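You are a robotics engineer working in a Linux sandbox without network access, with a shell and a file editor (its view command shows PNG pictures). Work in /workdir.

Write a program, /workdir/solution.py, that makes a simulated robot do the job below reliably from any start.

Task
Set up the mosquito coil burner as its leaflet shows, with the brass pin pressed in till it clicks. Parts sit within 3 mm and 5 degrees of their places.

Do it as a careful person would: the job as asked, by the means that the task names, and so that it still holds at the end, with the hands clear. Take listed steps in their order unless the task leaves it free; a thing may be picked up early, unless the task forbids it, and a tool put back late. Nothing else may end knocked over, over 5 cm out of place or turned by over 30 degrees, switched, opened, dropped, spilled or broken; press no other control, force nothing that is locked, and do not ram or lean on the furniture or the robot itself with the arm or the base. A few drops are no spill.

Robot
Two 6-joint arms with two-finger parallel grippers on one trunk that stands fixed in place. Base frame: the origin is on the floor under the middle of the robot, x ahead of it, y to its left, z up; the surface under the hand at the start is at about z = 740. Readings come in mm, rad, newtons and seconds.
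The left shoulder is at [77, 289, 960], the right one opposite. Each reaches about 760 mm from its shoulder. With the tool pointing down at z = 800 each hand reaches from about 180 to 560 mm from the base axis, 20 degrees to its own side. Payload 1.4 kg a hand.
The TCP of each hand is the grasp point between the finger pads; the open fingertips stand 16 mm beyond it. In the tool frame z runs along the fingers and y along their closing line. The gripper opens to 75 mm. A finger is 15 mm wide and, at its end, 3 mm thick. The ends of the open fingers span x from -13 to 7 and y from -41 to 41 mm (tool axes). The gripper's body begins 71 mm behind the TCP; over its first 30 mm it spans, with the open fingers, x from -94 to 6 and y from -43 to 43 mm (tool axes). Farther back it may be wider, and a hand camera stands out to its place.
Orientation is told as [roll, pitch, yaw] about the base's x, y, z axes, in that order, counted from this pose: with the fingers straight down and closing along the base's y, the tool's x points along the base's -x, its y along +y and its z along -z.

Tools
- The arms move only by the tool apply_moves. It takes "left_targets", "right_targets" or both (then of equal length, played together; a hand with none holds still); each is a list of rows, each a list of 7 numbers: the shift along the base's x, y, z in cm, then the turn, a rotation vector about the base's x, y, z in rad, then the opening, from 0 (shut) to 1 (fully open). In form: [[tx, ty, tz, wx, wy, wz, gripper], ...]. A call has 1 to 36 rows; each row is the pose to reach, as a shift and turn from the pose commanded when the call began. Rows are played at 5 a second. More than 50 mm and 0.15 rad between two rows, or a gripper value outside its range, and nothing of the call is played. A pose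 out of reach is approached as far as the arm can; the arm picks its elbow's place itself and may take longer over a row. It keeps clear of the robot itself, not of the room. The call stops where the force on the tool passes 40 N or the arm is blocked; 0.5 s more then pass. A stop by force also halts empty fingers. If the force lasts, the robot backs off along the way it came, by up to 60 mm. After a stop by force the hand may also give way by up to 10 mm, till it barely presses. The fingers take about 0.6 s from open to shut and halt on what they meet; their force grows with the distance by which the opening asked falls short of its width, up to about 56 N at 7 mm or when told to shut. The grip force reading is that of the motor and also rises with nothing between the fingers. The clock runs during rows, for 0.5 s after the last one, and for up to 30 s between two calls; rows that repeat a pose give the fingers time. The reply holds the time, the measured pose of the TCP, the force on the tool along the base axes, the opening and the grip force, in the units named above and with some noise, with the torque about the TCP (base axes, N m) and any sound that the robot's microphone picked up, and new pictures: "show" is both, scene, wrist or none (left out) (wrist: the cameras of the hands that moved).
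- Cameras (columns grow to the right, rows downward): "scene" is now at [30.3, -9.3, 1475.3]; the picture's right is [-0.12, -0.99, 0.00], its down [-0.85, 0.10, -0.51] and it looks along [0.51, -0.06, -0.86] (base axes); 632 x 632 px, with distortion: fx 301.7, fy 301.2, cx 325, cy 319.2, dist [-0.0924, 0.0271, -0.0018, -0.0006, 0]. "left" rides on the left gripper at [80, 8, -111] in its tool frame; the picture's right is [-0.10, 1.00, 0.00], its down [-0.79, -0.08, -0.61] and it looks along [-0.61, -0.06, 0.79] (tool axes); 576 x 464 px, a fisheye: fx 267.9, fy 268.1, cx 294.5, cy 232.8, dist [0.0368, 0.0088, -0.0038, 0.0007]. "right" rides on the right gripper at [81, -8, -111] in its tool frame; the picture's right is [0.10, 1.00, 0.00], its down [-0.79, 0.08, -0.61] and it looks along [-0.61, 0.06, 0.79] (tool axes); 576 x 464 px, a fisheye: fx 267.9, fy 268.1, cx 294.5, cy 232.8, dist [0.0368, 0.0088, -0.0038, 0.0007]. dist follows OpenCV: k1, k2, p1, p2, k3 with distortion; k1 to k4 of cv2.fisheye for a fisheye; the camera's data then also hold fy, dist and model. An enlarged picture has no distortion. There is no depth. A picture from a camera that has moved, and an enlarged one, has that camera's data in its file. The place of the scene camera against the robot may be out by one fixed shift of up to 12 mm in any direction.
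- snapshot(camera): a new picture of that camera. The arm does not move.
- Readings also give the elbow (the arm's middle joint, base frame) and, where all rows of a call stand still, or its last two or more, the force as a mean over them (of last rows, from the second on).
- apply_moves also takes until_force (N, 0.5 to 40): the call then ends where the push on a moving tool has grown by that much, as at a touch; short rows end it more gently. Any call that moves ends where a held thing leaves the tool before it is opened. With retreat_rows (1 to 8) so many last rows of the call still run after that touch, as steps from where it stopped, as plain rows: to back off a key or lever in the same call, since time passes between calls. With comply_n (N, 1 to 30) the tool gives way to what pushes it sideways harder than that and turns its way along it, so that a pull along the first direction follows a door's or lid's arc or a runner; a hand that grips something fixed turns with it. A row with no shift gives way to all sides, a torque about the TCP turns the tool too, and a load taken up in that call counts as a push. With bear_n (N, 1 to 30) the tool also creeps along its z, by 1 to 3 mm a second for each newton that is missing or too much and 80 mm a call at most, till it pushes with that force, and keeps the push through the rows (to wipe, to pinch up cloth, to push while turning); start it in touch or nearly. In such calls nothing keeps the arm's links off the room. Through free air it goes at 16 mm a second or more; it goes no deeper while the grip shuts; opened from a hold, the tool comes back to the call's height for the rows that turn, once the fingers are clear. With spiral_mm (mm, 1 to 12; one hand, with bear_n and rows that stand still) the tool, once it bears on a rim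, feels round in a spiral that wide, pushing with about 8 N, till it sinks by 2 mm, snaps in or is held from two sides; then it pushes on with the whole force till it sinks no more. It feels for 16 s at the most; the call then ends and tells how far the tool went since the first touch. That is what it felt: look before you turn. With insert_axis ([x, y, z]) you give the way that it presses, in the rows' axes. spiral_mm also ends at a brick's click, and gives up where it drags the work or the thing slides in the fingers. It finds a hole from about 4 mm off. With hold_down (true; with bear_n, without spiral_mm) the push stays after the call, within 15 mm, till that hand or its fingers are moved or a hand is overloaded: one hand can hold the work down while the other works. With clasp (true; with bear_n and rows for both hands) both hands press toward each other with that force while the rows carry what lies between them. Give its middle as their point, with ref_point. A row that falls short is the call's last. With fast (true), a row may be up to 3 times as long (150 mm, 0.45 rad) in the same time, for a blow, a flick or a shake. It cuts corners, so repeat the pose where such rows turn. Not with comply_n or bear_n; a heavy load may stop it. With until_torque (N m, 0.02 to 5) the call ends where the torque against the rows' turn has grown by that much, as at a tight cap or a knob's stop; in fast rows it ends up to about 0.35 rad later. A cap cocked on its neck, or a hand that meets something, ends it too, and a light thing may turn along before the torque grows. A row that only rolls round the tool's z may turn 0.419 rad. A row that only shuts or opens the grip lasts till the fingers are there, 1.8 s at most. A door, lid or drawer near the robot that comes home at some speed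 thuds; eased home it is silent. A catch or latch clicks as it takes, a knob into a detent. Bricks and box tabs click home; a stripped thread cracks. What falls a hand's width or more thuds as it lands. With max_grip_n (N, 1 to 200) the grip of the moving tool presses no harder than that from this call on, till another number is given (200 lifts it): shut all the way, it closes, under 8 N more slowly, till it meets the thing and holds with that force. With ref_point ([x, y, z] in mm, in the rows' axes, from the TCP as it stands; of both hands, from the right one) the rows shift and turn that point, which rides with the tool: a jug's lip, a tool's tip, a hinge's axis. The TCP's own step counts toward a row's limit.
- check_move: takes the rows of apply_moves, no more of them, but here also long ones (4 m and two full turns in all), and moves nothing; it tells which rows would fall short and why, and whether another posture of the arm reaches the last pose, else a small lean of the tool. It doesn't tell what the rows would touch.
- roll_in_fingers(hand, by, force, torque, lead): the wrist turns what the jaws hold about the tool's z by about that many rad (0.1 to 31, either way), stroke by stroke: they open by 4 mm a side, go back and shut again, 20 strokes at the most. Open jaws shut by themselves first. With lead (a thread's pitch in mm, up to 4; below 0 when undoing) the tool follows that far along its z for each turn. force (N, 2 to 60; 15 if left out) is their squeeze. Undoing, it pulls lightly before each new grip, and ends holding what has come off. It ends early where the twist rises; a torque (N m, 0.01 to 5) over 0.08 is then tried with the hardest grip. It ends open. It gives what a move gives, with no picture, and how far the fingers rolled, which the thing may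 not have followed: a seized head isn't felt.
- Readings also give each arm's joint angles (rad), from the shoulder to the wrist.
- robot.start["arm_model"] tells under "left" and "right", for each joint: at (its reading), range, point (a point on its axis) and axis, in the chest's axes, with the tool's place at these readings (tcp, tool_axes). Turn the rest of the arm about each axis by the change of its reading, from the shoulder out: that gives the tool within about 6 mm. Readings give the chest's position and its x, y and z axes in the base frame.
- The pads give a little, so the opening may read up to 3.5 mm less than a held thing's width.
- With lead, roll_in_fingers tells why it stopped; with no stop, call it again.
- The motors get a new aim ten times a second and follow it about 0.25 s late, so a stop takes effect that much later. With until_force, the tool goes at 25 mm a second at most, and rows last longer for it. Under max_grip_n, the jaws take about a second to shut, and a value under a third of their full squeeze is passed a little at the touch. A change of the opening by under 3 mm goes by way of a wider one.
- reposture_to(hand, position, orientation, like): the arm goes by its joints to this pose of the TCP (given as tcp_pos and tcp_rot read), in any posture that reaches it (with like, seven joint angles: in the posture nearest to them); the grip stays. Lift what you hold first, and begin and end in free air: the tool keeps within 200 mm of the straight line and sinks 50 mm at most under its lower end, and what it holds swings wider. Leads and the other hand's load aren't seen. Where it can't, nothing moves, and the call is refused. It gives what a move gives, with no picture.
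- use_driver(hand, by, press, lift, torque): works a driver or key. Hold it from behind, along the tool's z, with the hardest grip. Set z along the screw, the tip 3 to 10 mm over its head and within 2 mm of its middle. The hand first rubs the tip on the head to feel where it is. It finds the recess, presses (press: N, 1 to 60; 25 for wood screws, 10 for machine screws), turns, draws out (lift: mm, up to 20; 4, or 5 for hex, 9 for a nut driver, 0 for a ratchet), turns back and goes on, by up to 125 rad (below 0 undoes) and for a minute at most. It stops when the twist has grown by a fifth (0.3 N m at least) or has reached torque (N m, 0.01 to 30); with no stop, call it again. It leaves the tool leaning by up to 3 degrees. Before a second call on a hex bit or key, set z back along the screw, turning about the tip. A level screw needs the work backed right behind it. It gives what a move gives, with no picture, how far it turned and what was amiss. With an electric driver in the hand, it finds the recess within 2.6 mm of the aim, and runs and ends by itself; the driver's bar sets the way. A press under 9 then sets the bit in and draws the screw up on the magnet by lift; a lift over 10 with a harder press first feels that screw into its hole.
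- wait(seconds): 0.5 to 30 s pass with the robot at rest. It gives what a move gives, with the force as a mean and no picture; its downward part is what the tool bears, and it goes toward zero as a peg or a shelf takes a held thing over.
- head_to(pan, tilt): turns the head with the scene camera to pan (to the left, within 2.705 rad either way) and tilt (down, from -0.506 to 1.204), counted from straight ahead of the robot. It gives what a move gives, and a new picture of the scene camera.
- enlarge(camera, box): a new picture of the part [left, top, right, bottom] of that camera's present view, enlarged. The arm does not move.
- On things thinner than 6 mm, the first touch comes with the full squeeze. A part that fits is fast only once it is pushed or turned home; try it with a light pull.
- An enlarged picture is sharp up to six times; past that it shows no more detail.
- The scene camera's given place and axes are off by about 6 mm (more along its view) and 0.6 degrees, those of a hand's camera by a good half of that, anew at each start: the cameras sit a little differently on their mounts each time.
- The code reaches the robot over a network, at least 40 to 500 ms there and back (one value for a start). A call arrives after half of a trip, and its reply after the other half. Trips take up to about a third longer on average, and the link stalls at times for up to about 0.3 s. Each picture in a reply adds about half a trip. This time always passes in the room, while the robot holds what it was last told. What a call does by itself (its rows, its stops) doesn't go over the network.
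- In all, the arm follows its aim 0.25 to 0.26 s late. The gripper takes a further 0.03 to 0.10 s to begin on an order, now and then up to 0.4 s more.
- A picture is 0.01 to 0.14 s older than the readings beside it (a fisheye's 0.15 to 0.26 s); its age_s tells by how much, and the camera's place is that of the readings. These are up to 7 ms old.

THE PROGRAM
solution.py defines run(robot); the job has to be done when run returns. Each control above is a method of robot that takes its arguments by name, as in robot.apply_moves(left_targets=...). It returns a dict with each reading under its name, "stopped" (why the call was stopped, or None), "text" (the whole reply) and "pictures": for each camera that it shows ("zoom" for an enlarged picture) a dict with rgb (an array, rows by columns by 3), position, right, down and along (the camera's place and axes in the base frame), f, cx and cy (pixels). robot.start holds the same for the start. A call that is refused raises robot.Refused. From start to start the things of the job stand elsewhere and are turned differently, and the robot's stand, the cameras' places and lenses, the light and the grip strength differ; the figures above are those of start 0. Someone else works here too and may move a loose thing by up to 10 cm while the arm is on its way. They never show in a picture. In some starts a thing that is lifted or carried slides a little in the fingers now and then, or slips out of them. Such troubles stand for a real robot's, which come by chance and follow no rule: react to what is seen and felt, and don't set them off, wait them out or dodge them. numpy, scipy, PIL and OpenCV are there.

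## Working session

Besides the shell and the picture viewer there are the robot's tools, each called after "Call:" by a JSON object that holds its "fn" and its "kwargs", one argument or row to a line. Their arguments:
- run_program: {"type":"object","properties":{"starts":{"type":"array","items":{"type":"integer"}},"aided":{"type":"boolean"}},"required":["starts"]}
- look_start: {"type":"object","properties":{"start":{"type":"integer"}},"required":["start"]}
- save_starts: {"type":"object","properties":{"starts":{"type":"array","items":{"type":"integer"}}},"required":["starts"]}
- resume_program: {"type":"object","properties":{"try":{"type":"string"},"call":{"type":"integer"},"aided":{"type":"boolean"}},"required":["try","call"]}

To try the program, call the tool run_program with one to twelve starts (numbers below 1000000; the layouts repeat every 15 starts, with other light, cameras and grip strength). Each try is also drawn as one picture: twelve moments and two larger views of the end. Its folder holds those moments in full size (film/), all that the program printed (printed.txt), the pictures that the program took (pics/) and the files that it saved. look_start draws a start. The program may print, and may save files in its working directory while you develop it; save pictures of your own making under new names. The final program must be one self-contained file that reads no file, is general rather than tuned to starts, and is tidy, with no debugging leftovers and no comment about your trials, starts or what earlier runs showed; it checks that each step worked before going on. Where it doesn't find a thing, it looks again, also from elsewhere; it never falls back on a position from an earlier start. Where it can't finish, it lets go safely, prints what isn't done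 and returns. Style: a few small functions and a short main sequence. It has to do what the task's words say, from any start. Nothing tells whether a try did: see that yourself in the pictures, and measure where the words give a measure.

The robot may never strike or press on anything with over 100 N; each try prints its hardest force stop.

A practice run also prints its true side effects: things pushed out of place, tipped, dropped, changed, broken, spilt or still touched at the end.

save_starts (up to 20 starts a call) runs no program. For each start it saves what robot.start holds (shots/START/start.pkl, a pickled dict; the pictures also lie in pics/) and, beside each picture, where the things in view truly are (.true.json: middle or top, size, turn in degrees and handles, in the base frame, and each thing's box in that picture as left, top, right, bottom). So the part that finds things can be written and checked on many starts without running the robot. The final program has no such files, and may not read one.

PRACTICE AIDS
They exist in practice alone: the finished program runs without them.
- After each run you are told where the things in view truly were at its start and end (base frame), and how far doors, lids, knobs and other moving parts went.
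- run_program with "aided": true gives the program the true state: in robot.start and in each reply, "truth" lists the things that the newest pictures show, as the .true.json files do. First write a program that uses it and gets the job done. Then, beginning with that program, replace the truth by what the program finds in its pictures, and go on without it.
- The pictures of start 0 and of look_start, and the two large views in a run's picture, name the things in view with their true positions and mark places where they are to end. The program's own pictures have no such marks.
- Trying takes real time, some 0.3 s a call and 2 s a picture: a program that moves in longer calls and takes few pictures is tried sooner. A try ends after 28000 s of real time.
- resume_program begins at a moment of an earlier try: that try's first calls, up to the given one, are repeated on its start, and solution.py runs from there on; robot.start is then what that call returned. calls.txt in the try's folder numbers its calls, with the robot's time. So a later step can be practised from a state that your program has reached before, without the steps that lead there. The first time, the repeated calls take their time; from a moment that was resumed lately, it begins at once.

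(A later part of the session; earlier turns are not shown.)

```bash
cd /workdir && cat src/c_arm.py src/d_job.py; cat build.py; cat x_dbg.py
```

```text
# ---------------------------------------------------------------- arms

PAD = np.array([0.0, 0.0, 10.0])
BODY = np.array([(x, y, z) for x, y, z in product((-94, -45, 6), (-48, 0, 48), (-71, -110))]
                + [(x, y, z) for x, y, z in product((75, 103), (-22, 22), (-108, -136))]
                + [(40, 0, -125), (-10, 0, -190)], float)
FINGER = np.array([(x, y, z) for back, y, z in ((-5, 3, 16), (-28, 8, -11), (-42, 14, -26), (-65, 24, -50), (-92, 24, -85))
                   for x in (7, back / 2, back)])
FRICTION = np.array([5, 15, 12, 9, 8, 7]) / 1000
STIFFNESS = np.array([80, 80, 80, 11, 10, 10]) * 1000.0


def fingers(gap):
    """Points on the outsides of both fingers."""
    return np.vstack([(FINGER + Y * gap / 2) * [1, side, 1] for side in (-1, 1)])


def attitude(yaw, tilt):
    """Tool axes with the fingers leaning by `tilt` toward the heading `yaw`."""
    return turn(UP * yaw) @ turn(-Y * tilt) @ FINGERS_DOWN


class Arm:
    """One arm. Its soft joints stick and sag: fine moves end in a fading dither, and the sag is learnt."""

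    def __init__(self, robot, name):
        self.robot, self.name, self.side = robot, name, 1 if name == "left" else -1
        model, chest = robot.start["arm_model"][name], np.array(robot.start["chest position"])
        self.used = np.flatnonzero(norm(model["axis"], axis=1))
        self.home, self.limits, pivots, axes = (np.array(model[key])[self.used] for key in ("at", "range", "point", "axis"))
        self.pivots, self.axes = pivots + chest, axes / norm(axes, axis=1)[:, None]
        self.limits += [[0.05, -0.05], [0.05, -0.05], [0.55, -0.4], [0.03, -0.03], [0.1, -0.1], [0.05, -0.05]]
        self.tool = frame(chest + model["tcp"], turn(turn_of(np.transpose(model["tool_axes"]))))
        self.reading, self.shift, self.bend = robot.start, np.zeros(3), np.eye(4)
        self.command = self.joints
        self.opening, self.load, self.held, self.heard = FULL_GAP, None, None, ""
        self.lens = robot.start["pictures"][name]
        self.mount = inv(self.pose) @ camera_pose(self.lens)

    @property
    def pose(self):
        """The tool's pose: as read, then shifted and bent by what the camera last showed."""
        axes = Rotation.from_euler("xyz", self.reading[self.name + "_tcp_rot"]).as_matrix() @ FINGERS_DOWN
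        return frame(self.shift + self.reading[self.name + "_tcp_pos"], axes) @ self.bend

    @property
    def gap(self):
        return self.reading[self.name + "_finger_gap"]

    @property
    def joints(self):
        return self.solve(self.pose, np.array(self.reading[self.name + "_joint angles"])[self.used], 0.6)[0]

    def bearing(self, place):
        return heading(place[:2] - self.pivots[0, :2])

    def forward(self, joints):
        """Tool poses and Jacobians for joint angles (any number of sets at once)."""
        poses, pivots, axes = frame(self.shift), [], []
        for pivot, axis, angle in zip(self.pivots, self.axes, np.moveaxis(joints - self.home, -1, 0)):
            link = np.zeros(angle.shape + (4, 4)) + np.eye(4)
            link[..., :3, :3] = Rotation.from_rotvec(angle[..., None] * axis).as_matrix()
            link[..., :3, 3] = pivot - link[..., :3, :3] @ pivot
            poses = poses @ link
            pivots.append(poses[..., :3, :] @ np.r_[pivot, 1])
            axes.append(poses[..., :3, :3] @ axis)
        poses = poses @ self.tool @ self.bend
        jacobian = np.concatenate([np.cross(axes, poses[..., :3, 3] - np.array(pivots)), axes], -1)
        return poses, np.moveaxis(jacobian, 0, -1)

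    def solve(self, poses, joints=None, leeway=0.0):
        """Joint angles that come nearest to tool poses, and by how much (mm) they miss."""
        if joints is None:
            joints = np.zeros(poses.shape[:-2] + (6,)) + [0, 0.6, 1.6, 0.6, 1.57, 0]
            joints[..., 0] = -heading((poses[..., :2, 3] - self.pivots[0, :2]).T)
        weights, (low, high) = np.array([1, 1, 1, 60, 60, 60.0]), (self.limits + [-leeway, leeway]).T
        for _ in range(50):
            reached, jacobian = self.forward(joints)
            twist = turn_of(poses[..., :3, :3] @ np.swapaxes(reached[..., :3, :3], -1, -2))
            error = np.concatenate([(poses - reached)[..., :3, 3], twist], -1) * weights
            back = np.swapaxes(jacobian, -1, -2) * weights
            urge = back @ error[..., None]
            free = np.where(urge > 0, (joints < high)[..., None], (joints > low)[..., None])
            damping = (5 + 120 * norm(error, axis=-1))[..., None, None] * np.eye(6)
            step = np.linalg.solve(free * back @ np.swapaxes(free * back, -1, -2) + damping, free * urge)[..., 0]
            joints = np.clip(joints + step, low, high)
            if abs(step).max() < 2e-5:
                break
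        return joints, norm(error, axis=-1)

    def play(self, path, **options):
        """Command the joints along a path."""
        for first in range(0, len(path), 35):
            origin, *poses = self.forward(np.vstack([self.command, path[first:first + 35]]))[0] @ inv(self.bend)
            rows = [[*(pose - origin)[:3, 3] / 10, *turn_of(pose[:3, :3] @ origin[:3, :3].T), self.opening / FULL_GAP]
                    for pose in poses + poses[-1:]]
            self.reading = self.robot.apply_moves(**{self.name + "_targets": np.array(rows).tolist()}, **options)
            self.command = path[first:first + 35][-1]
            self.heard += self.reading.get("heard") or ""
            if reason := self.reading["stopped"]:
                self.relax()
                raise Trouble(f"the {self.name} arm was stopped: {reason}")

    def relax(self):
        """Command the pose that the arm is in."""
        self.command = self.joints
        place, turned, joints = (self.reading[self.name + key] for key in ("_tcp_pos", "_tcp_rot", "_joint angles"))
        self.reading = self.robot.reposture_to(hand=self.name, position=place, orientation=turned, like=joints)

    def route(self, goal, pace):
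        """Joint commands that lead to a pose at `pace` mm a row."""
        end = self.solve(goal, self.joints if norm((goal - self.pose)[:3, 3]) < 80 else None)[0]
        probe = self.forward(np.linspace(self.command, end, 13))[0]
        strides = norm(np.diff(probe[:, :3, 3], axis=0), axis=1)
        turns = norm(turn_of(probe[1:, :3, :3] @ np.swapaxes(probe[:-1, :3, :3], 1, 2)), axis=1)
        return np.linspace(self.command, end, int(12 * max(strides.max() / pace, turns.max() / 0.1)) + 2)[1:]

    def learn(self, stuck):
        """Take what the joints miss their command by, beyond what friction explains, as their sag."""
        joints = self.joints
        self.command = joints + np.clip(self.command - joints, -stuck, stuck)

    def glide(self, goal, pace):
        """Go to a pose, with the command leading by as much as friction holds each joint back."""
        path = self.route(goal, pace)
        lead = FRICTION * np.tanh((path[-1] - self.joints) / 0.02)
        self.play(np.vstack([path + lead, path[-1]]), fast=True)
        self.learn(1.5 * FRICTION)

    def settle(self, goal, pace=5.0, free=True):
        """Go to a pose with the joints shaken loose; `free` says that the hand should meet nothing."""
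        path = self.route(goal, pace)
        swings = np.r_[np.full(len(path), 2.1), np.linspace(2.1, 0.7, 12), 0]
        swings *= (-1) ** np.arange(len(swings))[::-1]
        dither = swings[:, None] * FRICTION * [1, 1, -1, 1, 1, 1]
        self.play(np.vstack([path, np.tile(path[-1], (13, 1))]) + dither, fast=True)
        if free:
            if norm(self.reading[self.name + "_wrist_force"]) > 7:
                raise Trouble(f"the {self.name} hand has met something")
            self.learn(np.minimum(abs(self.command - self.joints) / 2, FRICTION / 3))

    def push(self, rest, force):
        """Bear straight down with about this force, on top of the joint command `rest`."""
        end = rest - self.forward(self.joints)[1][2] * force / STIFFNESS
        self.play(np.linspace(self.command, end, 9)[1:])

    def grip(self, gap, force=200):
        self.opening = min(gap, FULL_GAP)
        self.play(np.tile(self.command, (4, 1)), max_grip_n=force)

    def view(self, points, screens=()):
        return enlarged(self.robot, self.name, self.lens, self.pose @ self.mount, points, screens)

    def calibrate(self):
        """Find where the hand's camera truly sits, from the outline of the open fingers."""
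        view = self.view(carry(self.pose, [(6, -58, 24), (6, 58, 24), (-20, 0, -20)]))
        pose, score = view.find(Fingers(self.gap), [self.pose], (14, 22, 0), slack=(20, 20, 20, 0.003, 0.003, 0.003))
        if score > 0.8:
            self.mount = inv(pose) @ view.camera
        return score > 0.8

    def correct(self, seen, known, part):
        """Bend and shift the tool's pose till a part is seen where it is known to be, unless it was moved.

        Returns the part's pose.
        """
        tool, wrist = self.pose, carry(self.pose, -UP * 150)
        level = lean(known) < 1 and lean(seen) < 11
        change = frame(wrist, swing(seen[:3, 2], UP) if level else np.eye(3)) @ frame(-wrist)
        shift = carry(known - change @ seen, part.middle)
        shift[:2] *= norm(shift[:2]) < 40
        self.bend, self.shift = self.bend @ inv(tool) @ change @ tool, self.shift + shift
        return frame(shift) @ change @ seen


# ---------------------------------------------------------------- planning

GAPE = 20
TILTS = np.radians(range(-55, 66, 5))
CIRCLE = np.arange(32) * np.pi / 16
SPINS = np.array([frame(axes=turn(UP * angle)) for angle in CIRCLE])
MIRROR = np.diag([1, -1, 1, 1])


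def resting(part, axes):
    """The pose in which a part, turned so, touches the plane z = 0 with its middle above the origin."""
    r, z = (part.section - [0, part.height / 2]).T
    return frame(UP * (r * norm(axes[:2, 2]) - z * axes[2, 2]).max(), axes) @ frame(-part.middle)


def stances(part, across=Y):
    """The ways in which a part may rest on the table: the pin may also lie, tipped about `across`."""
    return [resting(part, turn(across * angle)) for angle in np.radians([0, 51.6, 90, 122.1] if part is PIN else [0])]


def tumbles(part):
    """The ways in which a part that fell may lean on something."""
    return [resting(part, turn(Y * angle)) for angle in np.radians(range(12, {PIN: 170, COIL: 75}.get(part, 40), 12))]


def grasp(part, pose, yaw, tilt):
    """The tool's pose when it holds a part, with the fingers closing level."""
    spot = UP * part.hold
    if part is COIL:
        spot = spot + polar(1.9, (heading(polar(1, yaw, 0) @ pose[:3, :3]) + np.pi / 2) % np.pi + np.pi, 0)
    return frame(carry(pose, spot), attitude(yaw, tilt)) @ frame(-PAD)


def clearance(points, things):
    """The least distance of each set of points from some upright cylinders (x, y, radius, top)."""
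    room = np.full(points.shape[:-2], 200.0)
    for x, y, radius, top in things:
        beside = np.hypot(points[..., 0] - x, points[..., 1] - y) - radius
        room = np.minimum(room, np.hypot(np.maximum(beside, 0), np.maximum(points[..., 2] - top, 0)).min(-1))
    return room


def spread(poses, points):
    """The same points carried by each of several poses."""
    return points @ np.swapaxes(poses[..., :3, :3], -1, -2) + poses[..., None, :3, 3]


def awkwardness(arm, tools, part, middle, things):
    """A cost for working on a part at each tool pose; infinite where that is out of reach or would hit something."""
    (joints, _), (miss, miss_above) = (np.split(both, 2) for both in arm.solve(np.vstack([tools, raised(tools, 45)])))
    beside = [thing for thing in things if norm(thing[:2] - middle[:2]) > thing[2] + 10]
    body, jaws = spread(tools, BODY), spread(tools, fingers(part.width + GAPE))
    room = np.min([clearance(body, things), body[..., 2].min(-1) - TABLE, clearance(jaws, beside) + 7], 0)
    sight = np.linspace((tools @ arm.mount)[:, :3, 3], middle, 8)[1:-1].swapaxes(0, 1)
    margin = np.minimum(joints - arm.limits[:, 0], arm.limits[:, 1] - joints)
    cost = (np.maximum(30 - room, 0) / 8 + np.maximum(25 - clearance(sight, beside), 0) / 10 + miss + miss_above / 3
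            + 8 * np.maximum([0.1, 0.1, 0.1, 0.1, 0.2, 0.2] - margin, 0).sum(-1) + 4 * np.maximum(1.35 - joints[:, 2], 0)
            + 0.5 * abs(joints[:, 5]) + 0.5 * abs(joints[:, 4] - np.pi / 2))
    return np.where((miss < 3) & (room > 9) & (abs(tools[:, 2, 1]) < 0.3), cost, np.inf)


def best_spin(arm, part, held, pose, things):
    """The cost and the pose of the best way round to put a held part into a pose."""
    middle, pose = carry(pose, part.middle), pose @ MIRROR if np.linalg.det(pose @ held) < 0 else pose
    facing = turn(UP * (arm.bearing(middle) + np.pi / 2 - heading((pose @ inv(held))[:3, 1])))
    poses = frame(middle, facing) @ SPINS @ frame(-middle) @ pose
    costs = awkwardness(arm, poses @ inv(held), part, middle, things)
    return costs.min(), poses[costs.argmin()]


def best_grasp(arm, part, pose, tilt, things, liked):
    """The cost of the best grasp at one tilt, and that grasp in the part's frame.

    It is best square to the part's axis, slanting by `liked` to it, and off the coil's loose end.
    """
    start = heading(pose[:3, 2]) if lean(pose) > 8 else arm.bearing(pose[:3, 3])
    tools = np.array([grasp(part, pose, yaw, tilt) for yaw in start + CIRCLE])
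    sunk = np.maximum(TABLE - spread(tools, Fingers.OUTLINE)[..., 2].min(-1), 0)
    tools[:, 2, 3] += sunk
    holds = inv(pose) @ tools
    slants, skews = np.arctan2(-holds[:, 2, 0], -holds[:, 2, 2]), abs(holds[:, 2, 1])
    costs = awkwardness(arm, tools, part, carry(pose, part.middle), things) + sunk + 15 * skews + 2 * abs(slants - liked)
    if part is COIL:
        costs += 12 * (abs(holds[:, 1, 1]) < 0.6) + 12 * (slants > 0.72)
    return costs.min(), holds[costs.argmin()]


# ---------------------------------------------------------------- the table

FAR, MIDDLING, NEAR = (60, 36, 0.145), (25, 18, 0.11), (10, 8, 0.04)
LEAFLETS = 725


class Burner(Part):
    """The dish, partly hidden by the parts that are in it."""

    def __init__(self):
        super().__init__(DISH.name, DISH.section, DISH.rings, DISH.colour)
        self.placed = ()

    def contains(self, points):
        inside = super().contains(points)
        for part in self.placed:
            inside |= part.contains(points - UP * part.seat)
        return inside


class Table:
    """What is known of the things on the table, and the looks that keep it up to date."""

    def __init__(self, robot):
        self.robot, self.burner = robot, Burner()
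        self.where, self.coil_rest, self.head_error, self.done = {}, [], 0.0, 0

    @property
    def loose(self):
        return list(STEPS[self.done:])

    def seat(self, part):
        return carry(self.where[self.burner], UP * part.seat)

    def in_dish(self, point, margin=0):
        return self.burner in self.where and norm(point[:2] - self.where[self.burner][:2, 3]) < DISH.radius + margin
< truncated lines 301-426 >
...t, pose, tilt, things, 0.2 + 0.2 * misses)
            if np.isfinite(cost):
                fitting = min(best_spin(arm, part, inv(hold), seat, things)[0], 8)
                options.append((cost + fitting + 2 * misses, arm, hold, fitting < 7))
        if not options:
            raise Trouble(f"no way to reach the {part.name}")
        return min(options, key=lambda option: option[0])[1:]

    def travel(self, arm, goal, apart_from=None):
        """Go to a pose at the lowest height that passes safely over everything."""
        points = np.vstack([BODY, fingers(arm.gap), hull(arm.load, arm.held) if arm.load else PAD])
        things = [(x, y, radius + 20, top) for x, y, radius, top in self.table.things(arm.load, apart_from)]
        for height in np.arange(min(arm.pose[2, 3], goal[2, 3]), TABLE + 260, 12):
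            ends = np.array([raised(pose, max(height - pose[2, 3], 0)) for pose in (arm.pose, goal)])
            swept = spread(arm.forward(np.linspace(*arm.solve(ends)[0], 20))[0], points)
            if min(clearance(swept, things).min(), swept[..., 2].min() - TABLE) > (22 if arm.load else 45):
                break
        for last, pose in zip((arm.pose, *ends), (*ends, goal)):
            if norm(pose - last) > 0.1:
                arm.glide(pose, 20 if arm.load else 30)

    def approach(self, part):
        """Bring the best hand over a part, and choose the grasp by what its camera shows."""
        table = self.table
        arm, hold, fits = self.plan(part, table.where[part], self.arms)
        arm.opening = part.width + GAPE
        self.misses[arm] += 1
        self.travel(arm, raised(table.where[part] @ hold, 65))
        pose = table.look(arm, part, FAR)
        arm, hold, fits = self.plan(part, pose, [arm])
        arm.opening = min(part.width + GAPE + 18 * abs(hold[2, 1]), FULL_GAP)
        self.travel(arm, raised(pose @ hold, 45), apart_from=part)
        table.look(arm, part, MIDDLING)
        return arm, hold, fits

    def pick(self, arm, part, hold):
        """Steer the open fingers round a part and close them."""
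        table = self.table
        for height in (30, 12):
            arm.settle(raised(table.where[part] @ hold, height))
            table.look(arm, part, NEAR)
        for tolerance in (1.6, 1.8, 2, 2.5, 3, 4):
            arm.settle(table.where[part] @ hold, pace=3)
            if abs(table.look(arm, part, NEAR) @ hold - arm.pose)[:3, 3].max() < tolerance:
                break
        else:
            raise Trouble(f"cannot get the fingers round the {part.name}")
        arm.grip(0, part.squeeze)
        if not -6 < arm.gap - part.width < 6 + 25 * abs(hold[2, 1]):
            raise Trouble(f"the fingers missed the {part.name}")
        arm.load, arm.held = part, inv(arm.pose) @ table.where[part]
        table.burner.placed = STEPS[:table.done]
        self.misses.clear()

    def lift(self, arm):
        arm.settle(raised(arm.pose, 18), pace=2)
        self.table.look_at_load(arm)

    def aim(self, arm, spin, height):
        """The tool pose that holds the load upright, `height` above its seat."""
        axes = swing((spin @ arm.held)[:3, 2], UP) @ (spin @ arm.held)[:3, :3]
        return frame(self.table.seat(arm.load) + UP * height, axes) @ inv(arm.held)

    def hover(self, arm, part):
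        """Bring the held part over the dish, well clear of it; returns a tool pose that holds it the best way round."""
        table = self.table
        cost, pose = best_spin(arm, part, arm.held, frame(table.seat(part)), table.things(part))
        if not np.isfinite(cost):
            raise Trouble(f"the {part.name} cannot be fitted in this grip")
        spin = pose @ inv(arm.held)
        safe = max([part.entry + 30] + [p.seat + p.height + 24 - part.seat for p in table.burner.placed])
        self.travel(arm, self.aim(arm, spin, safe))
        table.sight(arm, FAR)
        arm.settle(self.aim(arm, spin, safe - 10))
        table.sight(arm)
        return spin

    def lower(self, arm, spin):
        """Feel the held part in bit by bit; tells whether it went in. A touch drives the soft hand outward."""
        table, inward = self.table, frame(polar(-0.7, arm.bearing(arm.pose[:3, 3]), 0))
        for depth in (1, 3.5, 6):
            arm.settle(inward @ self.aim(arm, spin, arm.load.entry - depth), pace=0.8, free=False)
        table.sight(arm)
        if table.engaged(arm):
            arm.settle(self.aim(arm, spin, -1), pace=1.2, free=False)
            table.sight(arm)
        return table.engaged(arm)

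    def insert(self, arm, part):
        """Line the held part up with the dish and lower it to its seat."""
        for _ in range(5):
            spin = self.hover(arm, part)
            for tolerance in (1.0, 1.2, 1.4, 1.6, 2):
                arm.settle(self.aim(arm, spin, part.entry + 6))
                if norm(self.table.sight(arm)[:2]) < tolerance:
                    break
            if self.lower(arm, spin):
                return
            self.lift(arm)
        raise Trouble(f"the {part.name} does not go in")

    def press(self, arm):
        """Press the held pin, harder step by step, till it is heard to click and seen to be home."""
        rest = arm.command
        for force in (14, 20, 27):
            with suppress(Trouble):
                arm.push(rest, force)
            arm.push(rest, 0)
            clicked = any(sound in hand.heard for sound, hand in product(("click", "snap"), self.arms))
            if self.table.sight(arm)[2] < 2.5 and clicked:
                return
        raise Trouble("the pin does not click home")

    def release(self, arm):
        self.table.burner.placed = STEPS[:self.table.done + self.table.engaged(arm)]
        part, arm.load = arm.load, None
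        self.table.note(part, arm.pose @ arm.held)
        arm.grip(max(part.width + GAPE, arm.gap + 12))
        arm.settle(raised(arm.pose, 22), pace=3)

    def free_pose(self, arm, part):
        """A pose on a free spot of the table in which the held part can be left, and taken again to be fitted."""
        things, across = self.table.things(part), polar(1, heading(inv(arm.held)[:3, 1]), 0)
        ways = [(lean(way) / 12, way) for way in stances(part, across) + stances(part, -across)[1:]]
        ways.append((12, resting(part, (arm.pose @ arm.held)[:3, :3])))
        spots = np.array([(x, y, TABLE) for x, y in product(range(300, 541, 40), range(-220, 341, 40))])
        room = clearance(spots[:, None], things) - part.size
        merit = np.minimum(room, 110) - norm(spots - (380, 100 * arm.side, TABLE), axis=1) / 4 + 1000 * (room > 25)
        options = []
        for (rank, spot), (drawback, way) in product(enumerate(spots[np.argsort(-merit)[:20]]), ways):
            cost, pose = best_spin(arm, part, arm.held, frame(spot) @ way, things)
            options += [(cost + drawback + rank / 12, pose)] * bool(np.isfinite(cost))
        if not options:
            raise Trouble(f"no room to set the {part.name} down")
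        poses = [pose for _, pose in sorted(options, key=lambda option: option[0])[:8]]
        return next((pose for pose in poses if self.plan(part, pose, self.arms)[2]), poses[0])

    def set_down(self, arm):
        """Lower the held part onto a free spot till the table takes it."""
        tool = self.free_pose(arm, arm.load) @ inv(arm.held)
        self.travel(arm, raised(tool, 40))
        arm.settle(raised(tool, 25))
        for height in range(14, -35, -6):
            arm.settle(raised(tool, height), pace=2, free=False)
            if arm.pose[2, 3] - tool[2, 3] > height + 5:
                break
        arm.settle(raised(arm.pose, -1), free=False)

    def clear(self):
        """Put down whatever is held, and take both hands out of the way."""
        for arm in self.arms:
            if arm.load and arm.gap > arm.load.width / 3:
                if not self.table.engaged(arm):
                    self.set_down(arm)
                self.release(arm)
            elif arm.opening == 0:
                arm.load = None
                arm.grip(arm.gap + 16)
            home = frame((200, 480 * arm.side, 960), attitude(0.7 * arm.side, 0))
            if not self.table.where:
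                arm.calibrate()
                arm.glide(home, 30)
            elif norm((home - arm.pose)[:3, 3]) > 40:
                self.travel(arm, home)

    def fit(self, part):
        """One go at a step, from the first look to the check."""
        self.table.survey()
        arm, hold, fits = self.approach(part)
        self.pick(arm, part, hold)
        if part is PIN and self.table.in_dish(self.table.where[part][:3, 3], -45):
            self.table.sight(arm, FAR)
        if part is not PIN or not self.table.engaged(arm):
            self.lift(arm)
            if not fits:
                raise Trouble(f"the {part.name} needs a new grip")
            self.insert(arm, part)
        if part is PIN:
            self.press(arm)
        self.release(arm)
        self.table.check(arm, part)
        self.table.done += 1


def run(robot):
    job, setbacks = Job(robot), 0
    while setbacks < 16:
        try:
            job.clear()
            if not job.table.loose or setbacks >= 12:
                break
            job.fit(job.table.loose[0])
        except (Trouble, robot.Refused) as trouble:
            print(trouble)
            setbacks += 1
    left = ", ".join(part.name for part in job.table.loose)
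    print(f"Not done, still to be fitted: {left}." if left else "Done: the burner is set up.")
import glob,sys
s=''.join(open(f).read() for f in sorted(glob.glob('/workdir/src/*.py')))
for extra in sys.argv[1:]: s+='\n\n'+open(extra).read()
open('/workdir/solution.py','w').write(s); compile(s,'s','exec'); print(len(s.splitlines()),'lines')
# ---- development instrumentation
import builtins as _b
_LOG=open('log.txt','w')
def print(*a,**k):
    _b.print(*a,file=_LOG,flush=True)
    if a and (isinstance(a[0],Exception) or str(a[0]).startswith(('Not done','Done'))): _b.print(*a)
import time as _time
from PIL import Image as _Image
np.set_printoptions(precision=2,suppress=True,linewidth=190)
_KEEP=True;_S={'n':0,'calls':0}
def _overlay(v,shape,pose,text):
    im=np.clip(v.image,0,255).astype(np.uint8); im=(255*(im/255.)**.75).astype(np.uint8)
    P,D=v.outline(shape,pose,shape.size/25)
    if len(P):
        uv,n=v.trace(pose,P,D); d,w=v.nearest_edges(uv,n,1.5)
        for u,g in zip(uv,w>.3): cv2.circle(im,tuple((u*16).round().astype(int)),14,(255,0,255) if g else (255,255,0),-1,cv2.LINE_AA,4)
    im=cv2.resize(im,(576,576))
    cv2.putText(im,text,(4,20),0,.7,(0,0,0),4);cv2.putText(im,text,(4,20),0,.7,(255,255,255),2)
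    return im
_find=View.find
def _f(self,shape,guesses,doubt,*a,**k):
    t=_time.time();pose,score=_find(self,shape,guesses,doubt,*a,**k); n=_S['n']=_S['n']+1
    name=getattr(shape,'name','fingers'); _S['last']=pose,score
    print(f'      #{n} {name} {score:.2f} at {pose[:3,3].round(1)} lean {lean(pose):.1f} moved {(pose-guesses[0])[:3,3].round(1)} {_time.time()-t:.1f}s')
    _Image.fromarray(_overlay(self,shape,pose,f'{n} {name} {score:.2f}')).save(f'v{n:03d}.jpg',quality=88)
    if _KEEP:
        import pickle; pickle.dump(dict(name=name,rgb=np.clip(self.image,0,255).round().astype(np.uint8),f=self.focal,c=self.centre,camera=self.camera,pose=pose,guess=guesses[0],doubt=doubt,score=score,screens=[(getattr(s,'name',None) or s.gap,p) for s,p in self.screens],placed=[p.name for p in getattr(shape,'placed',[])]),open(f'v{n:03d}.pkl','wb'))
    return pose,score
View.find=_f
def _wrap(cls,name,after=None):
    f=getattr(cls,name)
    def g(self,*a,**k):
        if after is None: print(f'{name}',[x.name for x in a if hasattr(x,'name')])
        r=f(self,*a,**k)
        if after: after(self,r,*a,**k)
        return r
    setattr(cls,name,g)
for _n in ('survey','hover','pick','lift','insert','release','check','press','clear','set_down'):
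    for _c in (Job,Table):
        if hasattr(_c,_n): _wrap(_c,_n)
def _rep(A): r=A.reading; return f"F {np.array(r[A.name+'_wrist_force'])} gap {A.gap} t {r['time']}"+(' HEARD '+str(r['heard']) if 'heard' in r else '')
_wrap(Arm,'settle',lambda A,r,goal,*a,**k:print(f"    settle {goal[:3,3].round(1)} miss {(A.pose-goal)[:3,3].round(1)} {_rep(A)}"))
_wrap(Arm,'glide',lambda A,r,goal,*a,**k:print(f"    glide {goal[:3,3].round(1)} miss {(A.pose-goal)[:3,3].round(1)} {_rep(A)}"))
_wrap(Arm,'grip',lambda A,r,*a,**k:print(f"    grip {a} force {A.reading[A.name+'_grasp_force']} {_rep(A)}"))
_wrap(Arm,'push',lambda A,r,rest,f:print(f'    push {f} {_rep(A)}'))
_wrap(Table,'sight',lambda J,r,A,*a:print(f"  OFF {r} lean {lean(A.pose@A.held):.1f} held {carry(A.held,UP*A.load.hold)} bend {np.degrees(turn_of(A.bend[:3,:3])).round(1)} {A.shift.round()}"))
_wrap(Job,'plan',lambda J,r,p,pose,arms:print(f"  plan {r[0].name} fits {r[2]} at {pose[:3,3].round()} lean {lean(pose):.0f} tilt {np.degrees(np.arctan2(-r[1][2,0],-r[1][2,2])):.0f} q {r[0].solve(pose@r[1])[0]}"))
_chk=Table.check
def _chk2(self,arm,part):
    try: _chk(self,arm,part)
    finally: p,s=_S['last']; print('  CHECK',p[:3,3]-self.seat(part),round(lean(p),1),round(s,2))
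Table.check=_chk2
_run=run
class _Proxy:
    def __init__(s,robot): s._r=robot; s.start=robot.start; s.Refused=robot.Refused
    def __getattr__(s,k):
        f=getattr(s._r,k)
        def g(*a,**kw):
            _S['calls']+=1
            r=f(*a,**kw)
            if r.get('heard') or r.get('stopped'): print('  !! call',_S['calls'],k,'heard',r.get('heard'),'stopped',r.get('stopped'))
            return r
        return g
import pickle as _pk
_fit=Job.fit
def _fit2(self,part):
    T=self.table
    _pk.dump(dict(start=_S['start'],calls=_S['calls'],arms=[{k:getattr(a,k) for k in ('mount','bend','command','opening','shift','heard')} for a in self.arms],
      placed=[p.name for p in T.burner.placed],done=T.done,where={p.name:v for p,v in T.where.items()},rest=T.coil_rest,he=T.head_error),open(f"state{_S['calls']}.pkl",'wb'))
    print('FIT',part.name,'after call',_S['calls'])
    return _fit(self,part)
Job.fit=_fit2
_init=Job.__init__
def _init2(self,robot):
    now=robot.start; st=None
    if now['time']>0.05:
        st=_pk.load(open('/workdir/tmp/resume.pkl','rb')); robot.start=st['start']; _S['calls']=st['calls']
    _S['start']=dict(robot.start)
    _init(self,robot)
    if st:
        by={p.name:p for p in STEPS}; T=self.table; by['dish']=T.burner
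        for a,d in zip(self.arms,st['arms']):
            a.reading=now; a.command=a.joints; a.__dict__.update(d); a.opening*=75 if 0<a.opening<=1 else 1
        T.burner.placed=tuple(by[n] for n in st['placed']); T.done=st.get('done',len(st['placed'])); T.where={by[n]:v for n,v in st['where'].items()}; T.coil_rest=st['rest']; T.head_error=st['he']
Job.__init__=_init2
def run(robot):
    import traceback,sys
    try: _run(_Proxy(robot))
    except Exception: traceback.print_exc(file=sys.stdout,limit=-3); traceback.print_exc(file=_LOG); _LOG.flush()
```

```bash
cd /workdir && sed -n 95,255p src/d_job.py
```

```text
class Burner(Part):
    """The dish, partly hidden by the parts that are in it."""

    def __init__(self):
        super().__init__(DISH.name, DISH.section, DISH.rings, DISH.colour)
        self.placed = ()

    def contains(self, points):
        inside = super().contains(points)
        for part in self.placed:
            inside |= part.contains(points - UP * part.seat)
        return inside


class Table:
    """What is known of the things on the table, and the looks that keep it up to date."""

    def __init__(self, robot):
        self.robot, self.burner = robot, Burner()
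        self.where, self.coil_rest, self.head_error, self.done = {}, [], 0.0, 0

    @property
    def loose(self):
        return list(STEPS[self.done:])

    def seat(self, part):
        return carry(self.where[self.burner], UP * part.seat)

    def in_dish(self, point, margin=0):
        return self.burner in self.where and norm(point[:2] - self.where[self.burner][:2, 3]) < DISH.radius + margin

    def things(self, *skip):
        """Upright cylinders round everything but the given parts."""
        tops = {part: hull(part, self.where[part])[:, 2].max() for part in self.loose}
        tops[self.burner] = TABLE + max([DISH.height] + [part.seat + part.height for part in self.burner.placed])
        return self.coil_rest + [(*carry(self.where[part], part.middle)[:2], part.size, top)
                                 for part, top in tops.items() if part not in skip]

    def note(self, part, pose):
        """Keep a part's pose. A round part's spin means nothing, so it is chosen to stay steady from look to look."""
        axes = swing(UP, pose[:3, 2]) @ turn(UP * heading(pose[:3, 2]) * (lean(pose) > 30))
        self.where[part] = pose if part is COIL else frame(pose[:3, 3], axes)
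        return self.where[part]

    def survey(self):
        """Find the dish and the loose parts with the head camera, from other angles too if need be."""
        missing = [self.burner] + self.loose
        for pan, tilt, least in ((0, 1.0, 0.66), (0.35, 0.9, 0.6), (-0.35, 0.9, 0.55)):
            lens = self.robot.head_to(pan=pan, tilt=tilt)["pictures"]["scene"]
            corners = [(x, y, TABLE) for x, y in product((200, 800), (-470, 490))]
            overview = enlarged(self.robot, "scene", lens, camera_pose(lens), corners)
            missing = [part for part in missing if not self.spot(part, lens, overview, least)]
            if not missing:
                return
        raise Trouble("cannot see the " + ", ".join(part.name for part in missing))

    def spot(self, part, lens, overview, least):
        """Look closely at each patch of the part's colour, and note the one that has its shape."""
        best, camera = (least, None), raised(overview.camera, self.head_error)
        places = [place + UP * self.head_error for place in patches(overview, part)]
        places += [carry(self.where[part], part.middle)] if part in self.where else []
        spins = [*SPINS[::2], *SPINS[::2] @ MIRROR] if part is COIL else SPINS[:1]
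        for (ways, play), place in product(((stances(part), 0.02), (tumbles(part), 0.15)), places):
            view = enlarged(self.robot, "scene", lens, camera, hull(part, frame(place - part.middle), 40))
            for way in ways:
                turns = product(SPINS[::2 if lean(way) > 1 else 32], spins)
                guesses = [frame(place - carry(way, part.middle)) @ outer @ way @ inner for outer, inner in turns]
                pose, score = view.find(part, guesses, (35, 45 * (part is not PIN), 0), (20, 20, 20, play, play, 0.3))
                best = max(best, (score - play / 4 - 0.15 * (pose[0, 3] > LEAFLETS), pose), key=lambda fit: fit[0])
            if best[0] > 0.79:
                break
        if best[1] is not None:
            self.ground(part, best[1], camera[:3, 3])
        return best[1] is not None

    def ground(self, part, pose, eye):
        """Note a pose that the head camera saw. Its distance is unsure, so the table's height decides where it can."""
        middle, axes = carry(pose, part.middle), pose[:3, :3]
        for stance in stances(part):
            if abs(lean(pose) - lean(stance)) < 5:
                axes = swing(axes[:, 2], polar(stance[0, 2], heading(axes[:, 2]), stance[2, 2])) @ axes
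        height = TABLE + carry(resting(part, axes), part.middle)[2]
        if part is self.burner:
            self.head_error += height - middle[2]
            middle[2] = height
        elif part in (PIN, COVER) or middle[2] < height + 10:
            middle += (middle - eye) * (height + 20 * self.in_dish(middle) - middle[2]) / (middle - eye)[2]
        elif part is COIL and not self.coil_rest:
            self.coil_rest = [(*carry(pose, X * x)[:2], radius, TABLE + top)
                              for x, radius, top in ((0, 10, 43), (0, 45, 18), (70, 50, 18))]
        self.note(part, frame(middle, axes) @ frame(-part.middle))

    def look(self, arm, part, first):
        """Measure a part on the table with the hand's camera."""
        screens = [(Fingers(arm.gap), arm.pose)] + ([(arm.load, arm.pose @ arm.held)] if arm.load else [])
        guess, fits = self.where[part], []
        for doubt in (first, MIDDLING):
            pose, score = arm.view(hull(part, guess, doubt[0] * 0.7), screens).find(part, [guess], doubt)
            fits.append((pose, score * (part is not self.burner or lean(pose) < 10)))
            if fits[-1][1] > 0.66:
                break
        pose, score = max(fits, key=lambda fit: fit[1])
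        if score < (0.58 if first is FAR else 0.5):
            raise Trouble(f"the {part.name} is not where it was")
        return self.note(part, arm.correct(pose, guess, part))

    def look_at_load(self, arm, screens=()):
        """Measure how the part lies in the fingers."""
        part, guess = arm.load, arm.pose @ arm.held
        for doubt in ((4, 3, 0), (15, 12, 0.35)):
            view = arm.view(hull(part, guess, doubt[0] + 2), [(Fingers(arm.gap), arm.pose), *screens])
            pose, score = view.find(part, [guess], doubt)
            if score > 0.52:
                axes = pose[:3, :3] if part is COIL else swing(guess[:3, 2], pose[:3, 2]) @ guess[:3, :3]
                arm.held = inv(arm.pose) @ frame(pose[:3, 3], axes)
                return
        raise Trouble(f"the {part.name} has shifted in the fingers")

    def offset(self, arm):
        """How far the held part stands from its seat."""
        return (arm.pose @ arm.held)[:3, 3] - self.seat(arm.load)

    def engaged(self, arm):
        off = self.offset(arm)
        return norm(off[:2]) < 3.5 and off[2] < arm.load.entry - 2 and lean(arm.pose @ arm.held) < 10

    def sight(self, arm, doubt=NEAR):
        """Measure the held part and the dish anew."""
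        self.look_at_load(arm, [(self.burner, self.where[self.burner])] * (doubt is NEAR))
        self.look(arm, self.burner, doubt)
        return self.offset(arm)

    def check(self, arm, part):
        """See that a part that was let go sits on its seat."""
        dish = self.look(arm, self.burner, NEAR)
        guess = frame(self.seat(part), self.where[part][:3, :3])
        view = arm.view(hull(part, guess, 8), [(Fingers(arm.gap), arm.pose), (DISH, dish)])
        pose, score = view.find(part, [guess], NEAR)
        off = pose[:3, 3] - self.seat(part)
        if score < 0.4 or norm(off[:2]) > 4.5 or off[2] > 4.5 or lean(pose) > 4.5:
            raise Trouble(f"the {part.name} is not on its seat")


# ---------------------------------------------------------------- the job

class Job:
    def __init__(self, robot):
        self.table, self.arms = Table(robot), [Arm(robot, "left"), Arm(robot, "right")]
        self.misses = Counter()

    def plan(self, part, pose, arms):
        """The best of these arms and its grasp for a part, and whether that grasp also serves to fit it."""
        things, seat, options = self.table.things(part), frame(self.table.seat(part)), []
        for arm, tilt in product(arms, TILTS[TILTS > -0.01 - np.radians(lean(pose))]):
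            misses = self.misses[arm] // 2
            cost, hold = best_grasp(arm, part, pose, tilt, things, 0.2 + 0.2 * misses)
            if np.isfinite(cost):
                fitting = min(best_spin(arm, part, inv(hold), seat, things)[0], 8)
                options.append((cost + fitting + 2 * misses, arm, hold, fitting < 7))
        if not options:
```

```bash
cd /workdir && cat tmp/inject.json; python3 build.py x_dbg.py; cat lg; df -h /workdir | tail -1
```

```text
{}
1057 lines
#!/bin/bash
# lg START [run] : condensed log of the latest run of a start
d=$(ls -d /workdir/runs/${2:-*}_start$1 | tail -1); echo $d
grep -v '^      #\|glide' $d/log.txt | sed 's/  */ /g; s/\[ /[/g' | cut -c1-150
/dev/vda        252G   15G   67G  19% /
```

Call:
{"fn": "run_program", "kwargs": {
  "starts": [45,221,226,237,255,258,266,225]
}}

```text
start 45: the program ran to its end; ended at 592 s after 247 calls; force stops 0; side effects: none; picture: runs/045_start45/film.png
truly, at the start (base frame, mm): burner dish middle [513.0, -100.0, 756.0], turned 62.0 degrees; ash pan middle [363.0, 117.0, 750.0], turned 34.0 degrees; mosquito coil middle [512.0, -266.0, 778.0], turned -83.0 degrees; burner cover middle [610.0, 128.0, 780.0], turned -76.0 degrees; coil pin middle [311.0, -145.0, 761.0], turned -12.0 degrees; coil rest middle [477.0, -270.0, 761.0], turned -83.0 degrees
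truly, at the end (base frame, mm): burner dish middle [513.0, -100.0, 756.0], turned 62.0 degrees; ash pan middle [514.0, -100.0, 762.0], turned -1.0 degrees; mosquito coil middle [514.0, -100.0, 795.0], turned -87.0 degrees; burner cover middle [513.0, -99.0, 802.0], turned -100.0 degrees; coil pin middle [514.0, -100.0, 782.0], turned -20.0 degrees; new drag disc middle [470.0, -530.0, 744.0], turned -90.0 degrees; coil rest middle [477.0, -269.0, 761.0], turned -82.0 degrees
Done: the burner is set up.

start 221: the program ran to its end; ended at 427 s after 210 calls; force stops 0; side effects: none; picture: runs/045_start221/film.png
truly, at the start (base frame, mm): burner dish middle [413.0, -31.0, 756.0], turned -133.0 degrees; ash pan middle [395.0, 206.0, 750.0], turned 4.0 degrees; mosquito coil middle [426.0, -195.0, 778.0], turned -50.0 degrees; burner cover middle [588.0, 97.0, 780.0], turned 14.0 degrees; coil pin middle [605.0, -194.0, 761.0], turned -67.0 degrees; coil rest middle [399.0, -217.0, 761.0], turned -50.0 degrees; new drag disc middle [470.0, -530.0, 744.0], turned -90.0 degrees
truly, at the end (base frame, mm): burner dish middle [413.0, -31.0, 756.0], turned -133.0 degrees; ash pan middle [414.0, -31.0, 762.0], turned -14.0 degrees; mosquito coil middle [414.0, -31.0, 795.0], turned -53.0 degrees; burner cover middle [412.0, -31.0, 802.0], turned -7.0 degrees; new drag disc middle [470.0, -530.0, 744.0], turned -90.0 degrees; coil rest middle [398.0, -216.0, 761.0], turned -50.0 degrees
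the ash pan is not where it was
Done: the burner is set up.

start 226: the program ran to its end; ended at 416 s after 203 calls; force stops 0; side effects: none; picture: runs/045_start226/film.png
truly, at the start (base frame, mm): burner dish middle [396.0, 28.0, 756.0], turned -157.0 degrees; ash pan middle [601.0, -108.0, 750.0], turned 51.0 degrees; mosquito coil middle [510.0, -314.0, 778.0], turned -90.0 degrees; burner cover middle [602.0, 76.0, 780.0], turned -76.0 degrees; coil pin middle [391.0, -94.0, 761.0], turned -85.0 degrees; coil rest middle [475.0, -314.0, 761.0], turned -90.0 degrees
truly, at the end (base frame, mm): burner dish middle [396.0, 28.0, 756.0], turned -157.0 degrees; ash pan middle [397.0, 28.0, 762.0], turned 75.0 degrees; mosquito coil middle [397.0, 28.0, 795.0], turned -58.0 degrees; burner cover middle [396.0, 29.0, 802.0], turned -93.0 degrees; coil pin middle [396.0, 28.0, 782.0], turned -74.0 degrees; new drag disc middle [470.0, -630.0, 744.0], turned -90.0 degrees; coil rest middle [475.0, -313.0, 761.0], turned -89.0 degrees
Done: the burner is set up.

start 237: the program ran to its end; ended at 1045 s after 448 calls; force stops 0; side effects: none; picture: runs/045_start237/film.png
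truly, at the start (base frame, mm): burner dish middle [487.0, 48.0, 756.0], turned 173.0 degrees; ash pan middle [638.0, 14.0, 750.0], turned 20.0 degrees; mosquito coil middle [426.0, -237.0, 778.0], turned -76.0 degrees; burner cover middle [519.0, 245.0, 780.0], turned 5.0 degrees; coil pin middle [422.0, -127.0, 761.0], turned -41.0 degrees; coil rest middle [392.0, -246.0, 761.0], turned -76.0 degrees
truly, at the end (base frame, mm): burner dish middle [488.0, 49.0, 756.0], turned 173.0 degrees; ash pan middle [489.0, 48.0, 762.0], turned 19.0 degrees; mosquito coil middle [426.0, -237.0, 778.0], turned -76.0 degrees; burner cover middle [519.0, 245.0, 780.0], turned 5.0 degrees; coil pin middle [457.0, 26.0, 769.0], turned 155.0 degrees; new drag disc middle [470.0, -530.0, 744.0], turned -90.0 degrees; coil rest middle [392.0, -246.0, 761.0], turned -76.0 degrees; reel spool middle [610.0, -505.0, 765.0], turned -90.0 degrees
the right arm was stopped: stopped in row 4 (right hand): the held thing left the tool; the commanded pose is now the measured one
the pin needs a new grip
the pin does not click home
the left hand has met something
cannot get the fingers round the pin
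cannot get the fingers round the pin
the left hand has met something
the pin is not where it was
cannot get the fingers round the pin
cannot get the fingers round the pin
the pin is not where it was
the left hand has met something
Not done, still to be fitted: pin, coil, cover.

start 255: the program ran to its end; ended at 431 s after 197 calls; force stops 0; side effects: none; picture: runs/045_start255/film.png
truly, at the start (base frame, mm): burner dish middle [513.0, -100.0, 756.0], turned 62.0 degrees; ash pan middle [363.0, 117.0, 750.0], turned 34.0 degrees; mosquito coil middle [512.0, -266.0, 778.0], turned -83.0 degrees; burner cover middle [610.0, 128.0, 780.0], turned -76.0 degrees; coil pin middle [311.0, -145.0, 761.0], turned -12.0 degrees; coil rest middle [477.0, -270.0, 761.0], turned -83.0 degrees; new drag disc middle [470.0, -530.0, 744.0], turned -90.0 degrees
truly, at the end (base frame, mm): burner dish middle [514.0, -100.0, 756.0], turned 62.0 degrees; ash pan middle [514.0, -100.0, 762.0], turned 3.0 degrees; mosquito coil middle [513.0, -100.0, 795.0], turned -64.0 degrees; burner cover middle [512.0, -99.0, 802.0], turned -99.0 degrees; coil pin middle [514.0, -100.0, 782.0], turned -19.0 degrees; new drag disc middle [470.0, -530.0, 744.0], turned -90.0 degrees; coil rest middle [476.0, -269.0, 761.0], turned -82.0 degrees
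Done: the burner is set up.

start 258: the program ran to its end; ended at 456 s after 208 calls; force stops 0; side effects: none; picture: runs/045_start258/film.png
truly, at the start (base frame, mm): burner dish middle [384.0, -97.0, 756.0], turned 84.0 degrees; ash pan middle [369.0, 123.0, 750.0], turned 154.0 degrees; mosquito coil middle [524.0, -279.0, 778.0], turned -81.0 degrees; burner cover middle [572.0, -25.0, 780.0], turned -34.0 degrees; coil pin middle [645.0, -182.0, 761.0], turned 25.0 degrees; coil rest middle [490.0, -285.0, 761.0], turned -81.0 degrees; new drag disc middle [470.0, -530.0, 744.0], turned -90.0 degrees
truly, at the end (base frame, mm): burner dish middle [384.0, -97.0, 756.0], turned 84.0 degrees; ash pan middle [385.0, -98.0, 762.0], turned 133.0 degrees; mosquito coil middle [384.0, -97.0, 795.0], turned -60.0 degrees; burner cover middle [384.0, -98.0, 802.0], turned -29.0 degrees; coil pin middle [384.0, -97.0, 783.0], turned 58.0 degrees; new drag disc middle [470.0, -530.0, 744.0], turned -90.0 degrees; coil rest middle [489.0, -283.0, 761.0], turned -80.0 degrees
Done: the burner is set up.

start 266: the program ran to its end; ended at 640 s after 259 calls; force stops 0; side effects: none; picture: runs/045_start266/film.png
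truly, at the start (base frame, mm): burner dish middle [413.0, -31.0, 756.0], turned -133.0 degrees; ash pan middle [395.0, 206.0, 750.0], turned 4.0 degrees; mosquito coil middle [426.0, -195.0, 778.0], turned -50.0 degrees; burner cover middle [588.0, 97.0, 780.0], turned 14.0 degrees; coil pin middle [605.0, -194.0, 761.0], turned -67.0 degrees; coil rest middle [399.0, -217.0, 761.0], turned -50.0 degrees; new drag disc middle [470.0, -530.0, 744.0], turned -90.0 degrees
truly, at the end (base frame, mm): burner dish middle [414.0, -30.0, 756.0], turned -133.0 degrees; ash pan middle [412.0, -31.0, 762.0], turned -24.0 degrees; mosquito coil middle [414.0, -30.0, 795.0], turned -53.0 degrees; burner cover middle [414.0, -30.0, 802.0], turned -8.0 degrees; new drag disc middle [470.0, -530.0, 744.0], turned -90.0 degrees; coil rest middle [398.0, -215.0, 761.0], turned -49.0 degrees
the pin is not where it was
the pin needs a new grip
Done: the burner is set up.

start 225: the program ran to its end; ended at 402 s after 193 calls; force stops 0; side effects: none; picture: runs/045_start225/film.png
truly, at the start (base frame, mm): burner dish middle [513.0, -100.0, 756.0], turned 62.0 degrees; ash pan middle [363.0, 117.0, 750.0], turned 34.0 degrees; mosquito coil middle [512.0, -266.0, 778.0], turned -83.0 degrees; burner cover middle [610.0, 128.0, 780.0], turned -76.0 degrees; coil pin middle [311.0, -145.0, 761.0], turned -12.0 degrees; coil rest middle [477.0, -270.0, 761.0], turned -83.0 degrees
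truly, at the end (base frame, mm): burner dish middle [514.0, -100.0, 756.0], turned 62.0 degrees; ash pan middle [514.0, -100.0, 762.0], turned 4.0 degrees; mosquito coil middle [514.0, -100.0, 795.0], turned -76.0 degrees; burner cover middle [514.0, -99.0, 802.0], turned -100.0 degrees; coil pin middle [514.0, -100.0, 783.0], turned -20.0 degrees; new drag disc middle [470.0, -530.0, 744.0], turned -90.0 degrees; coil rest middle [476.0, -269.0, 761.0], turned -83.0 degrees
Done: the burner is set up.
```

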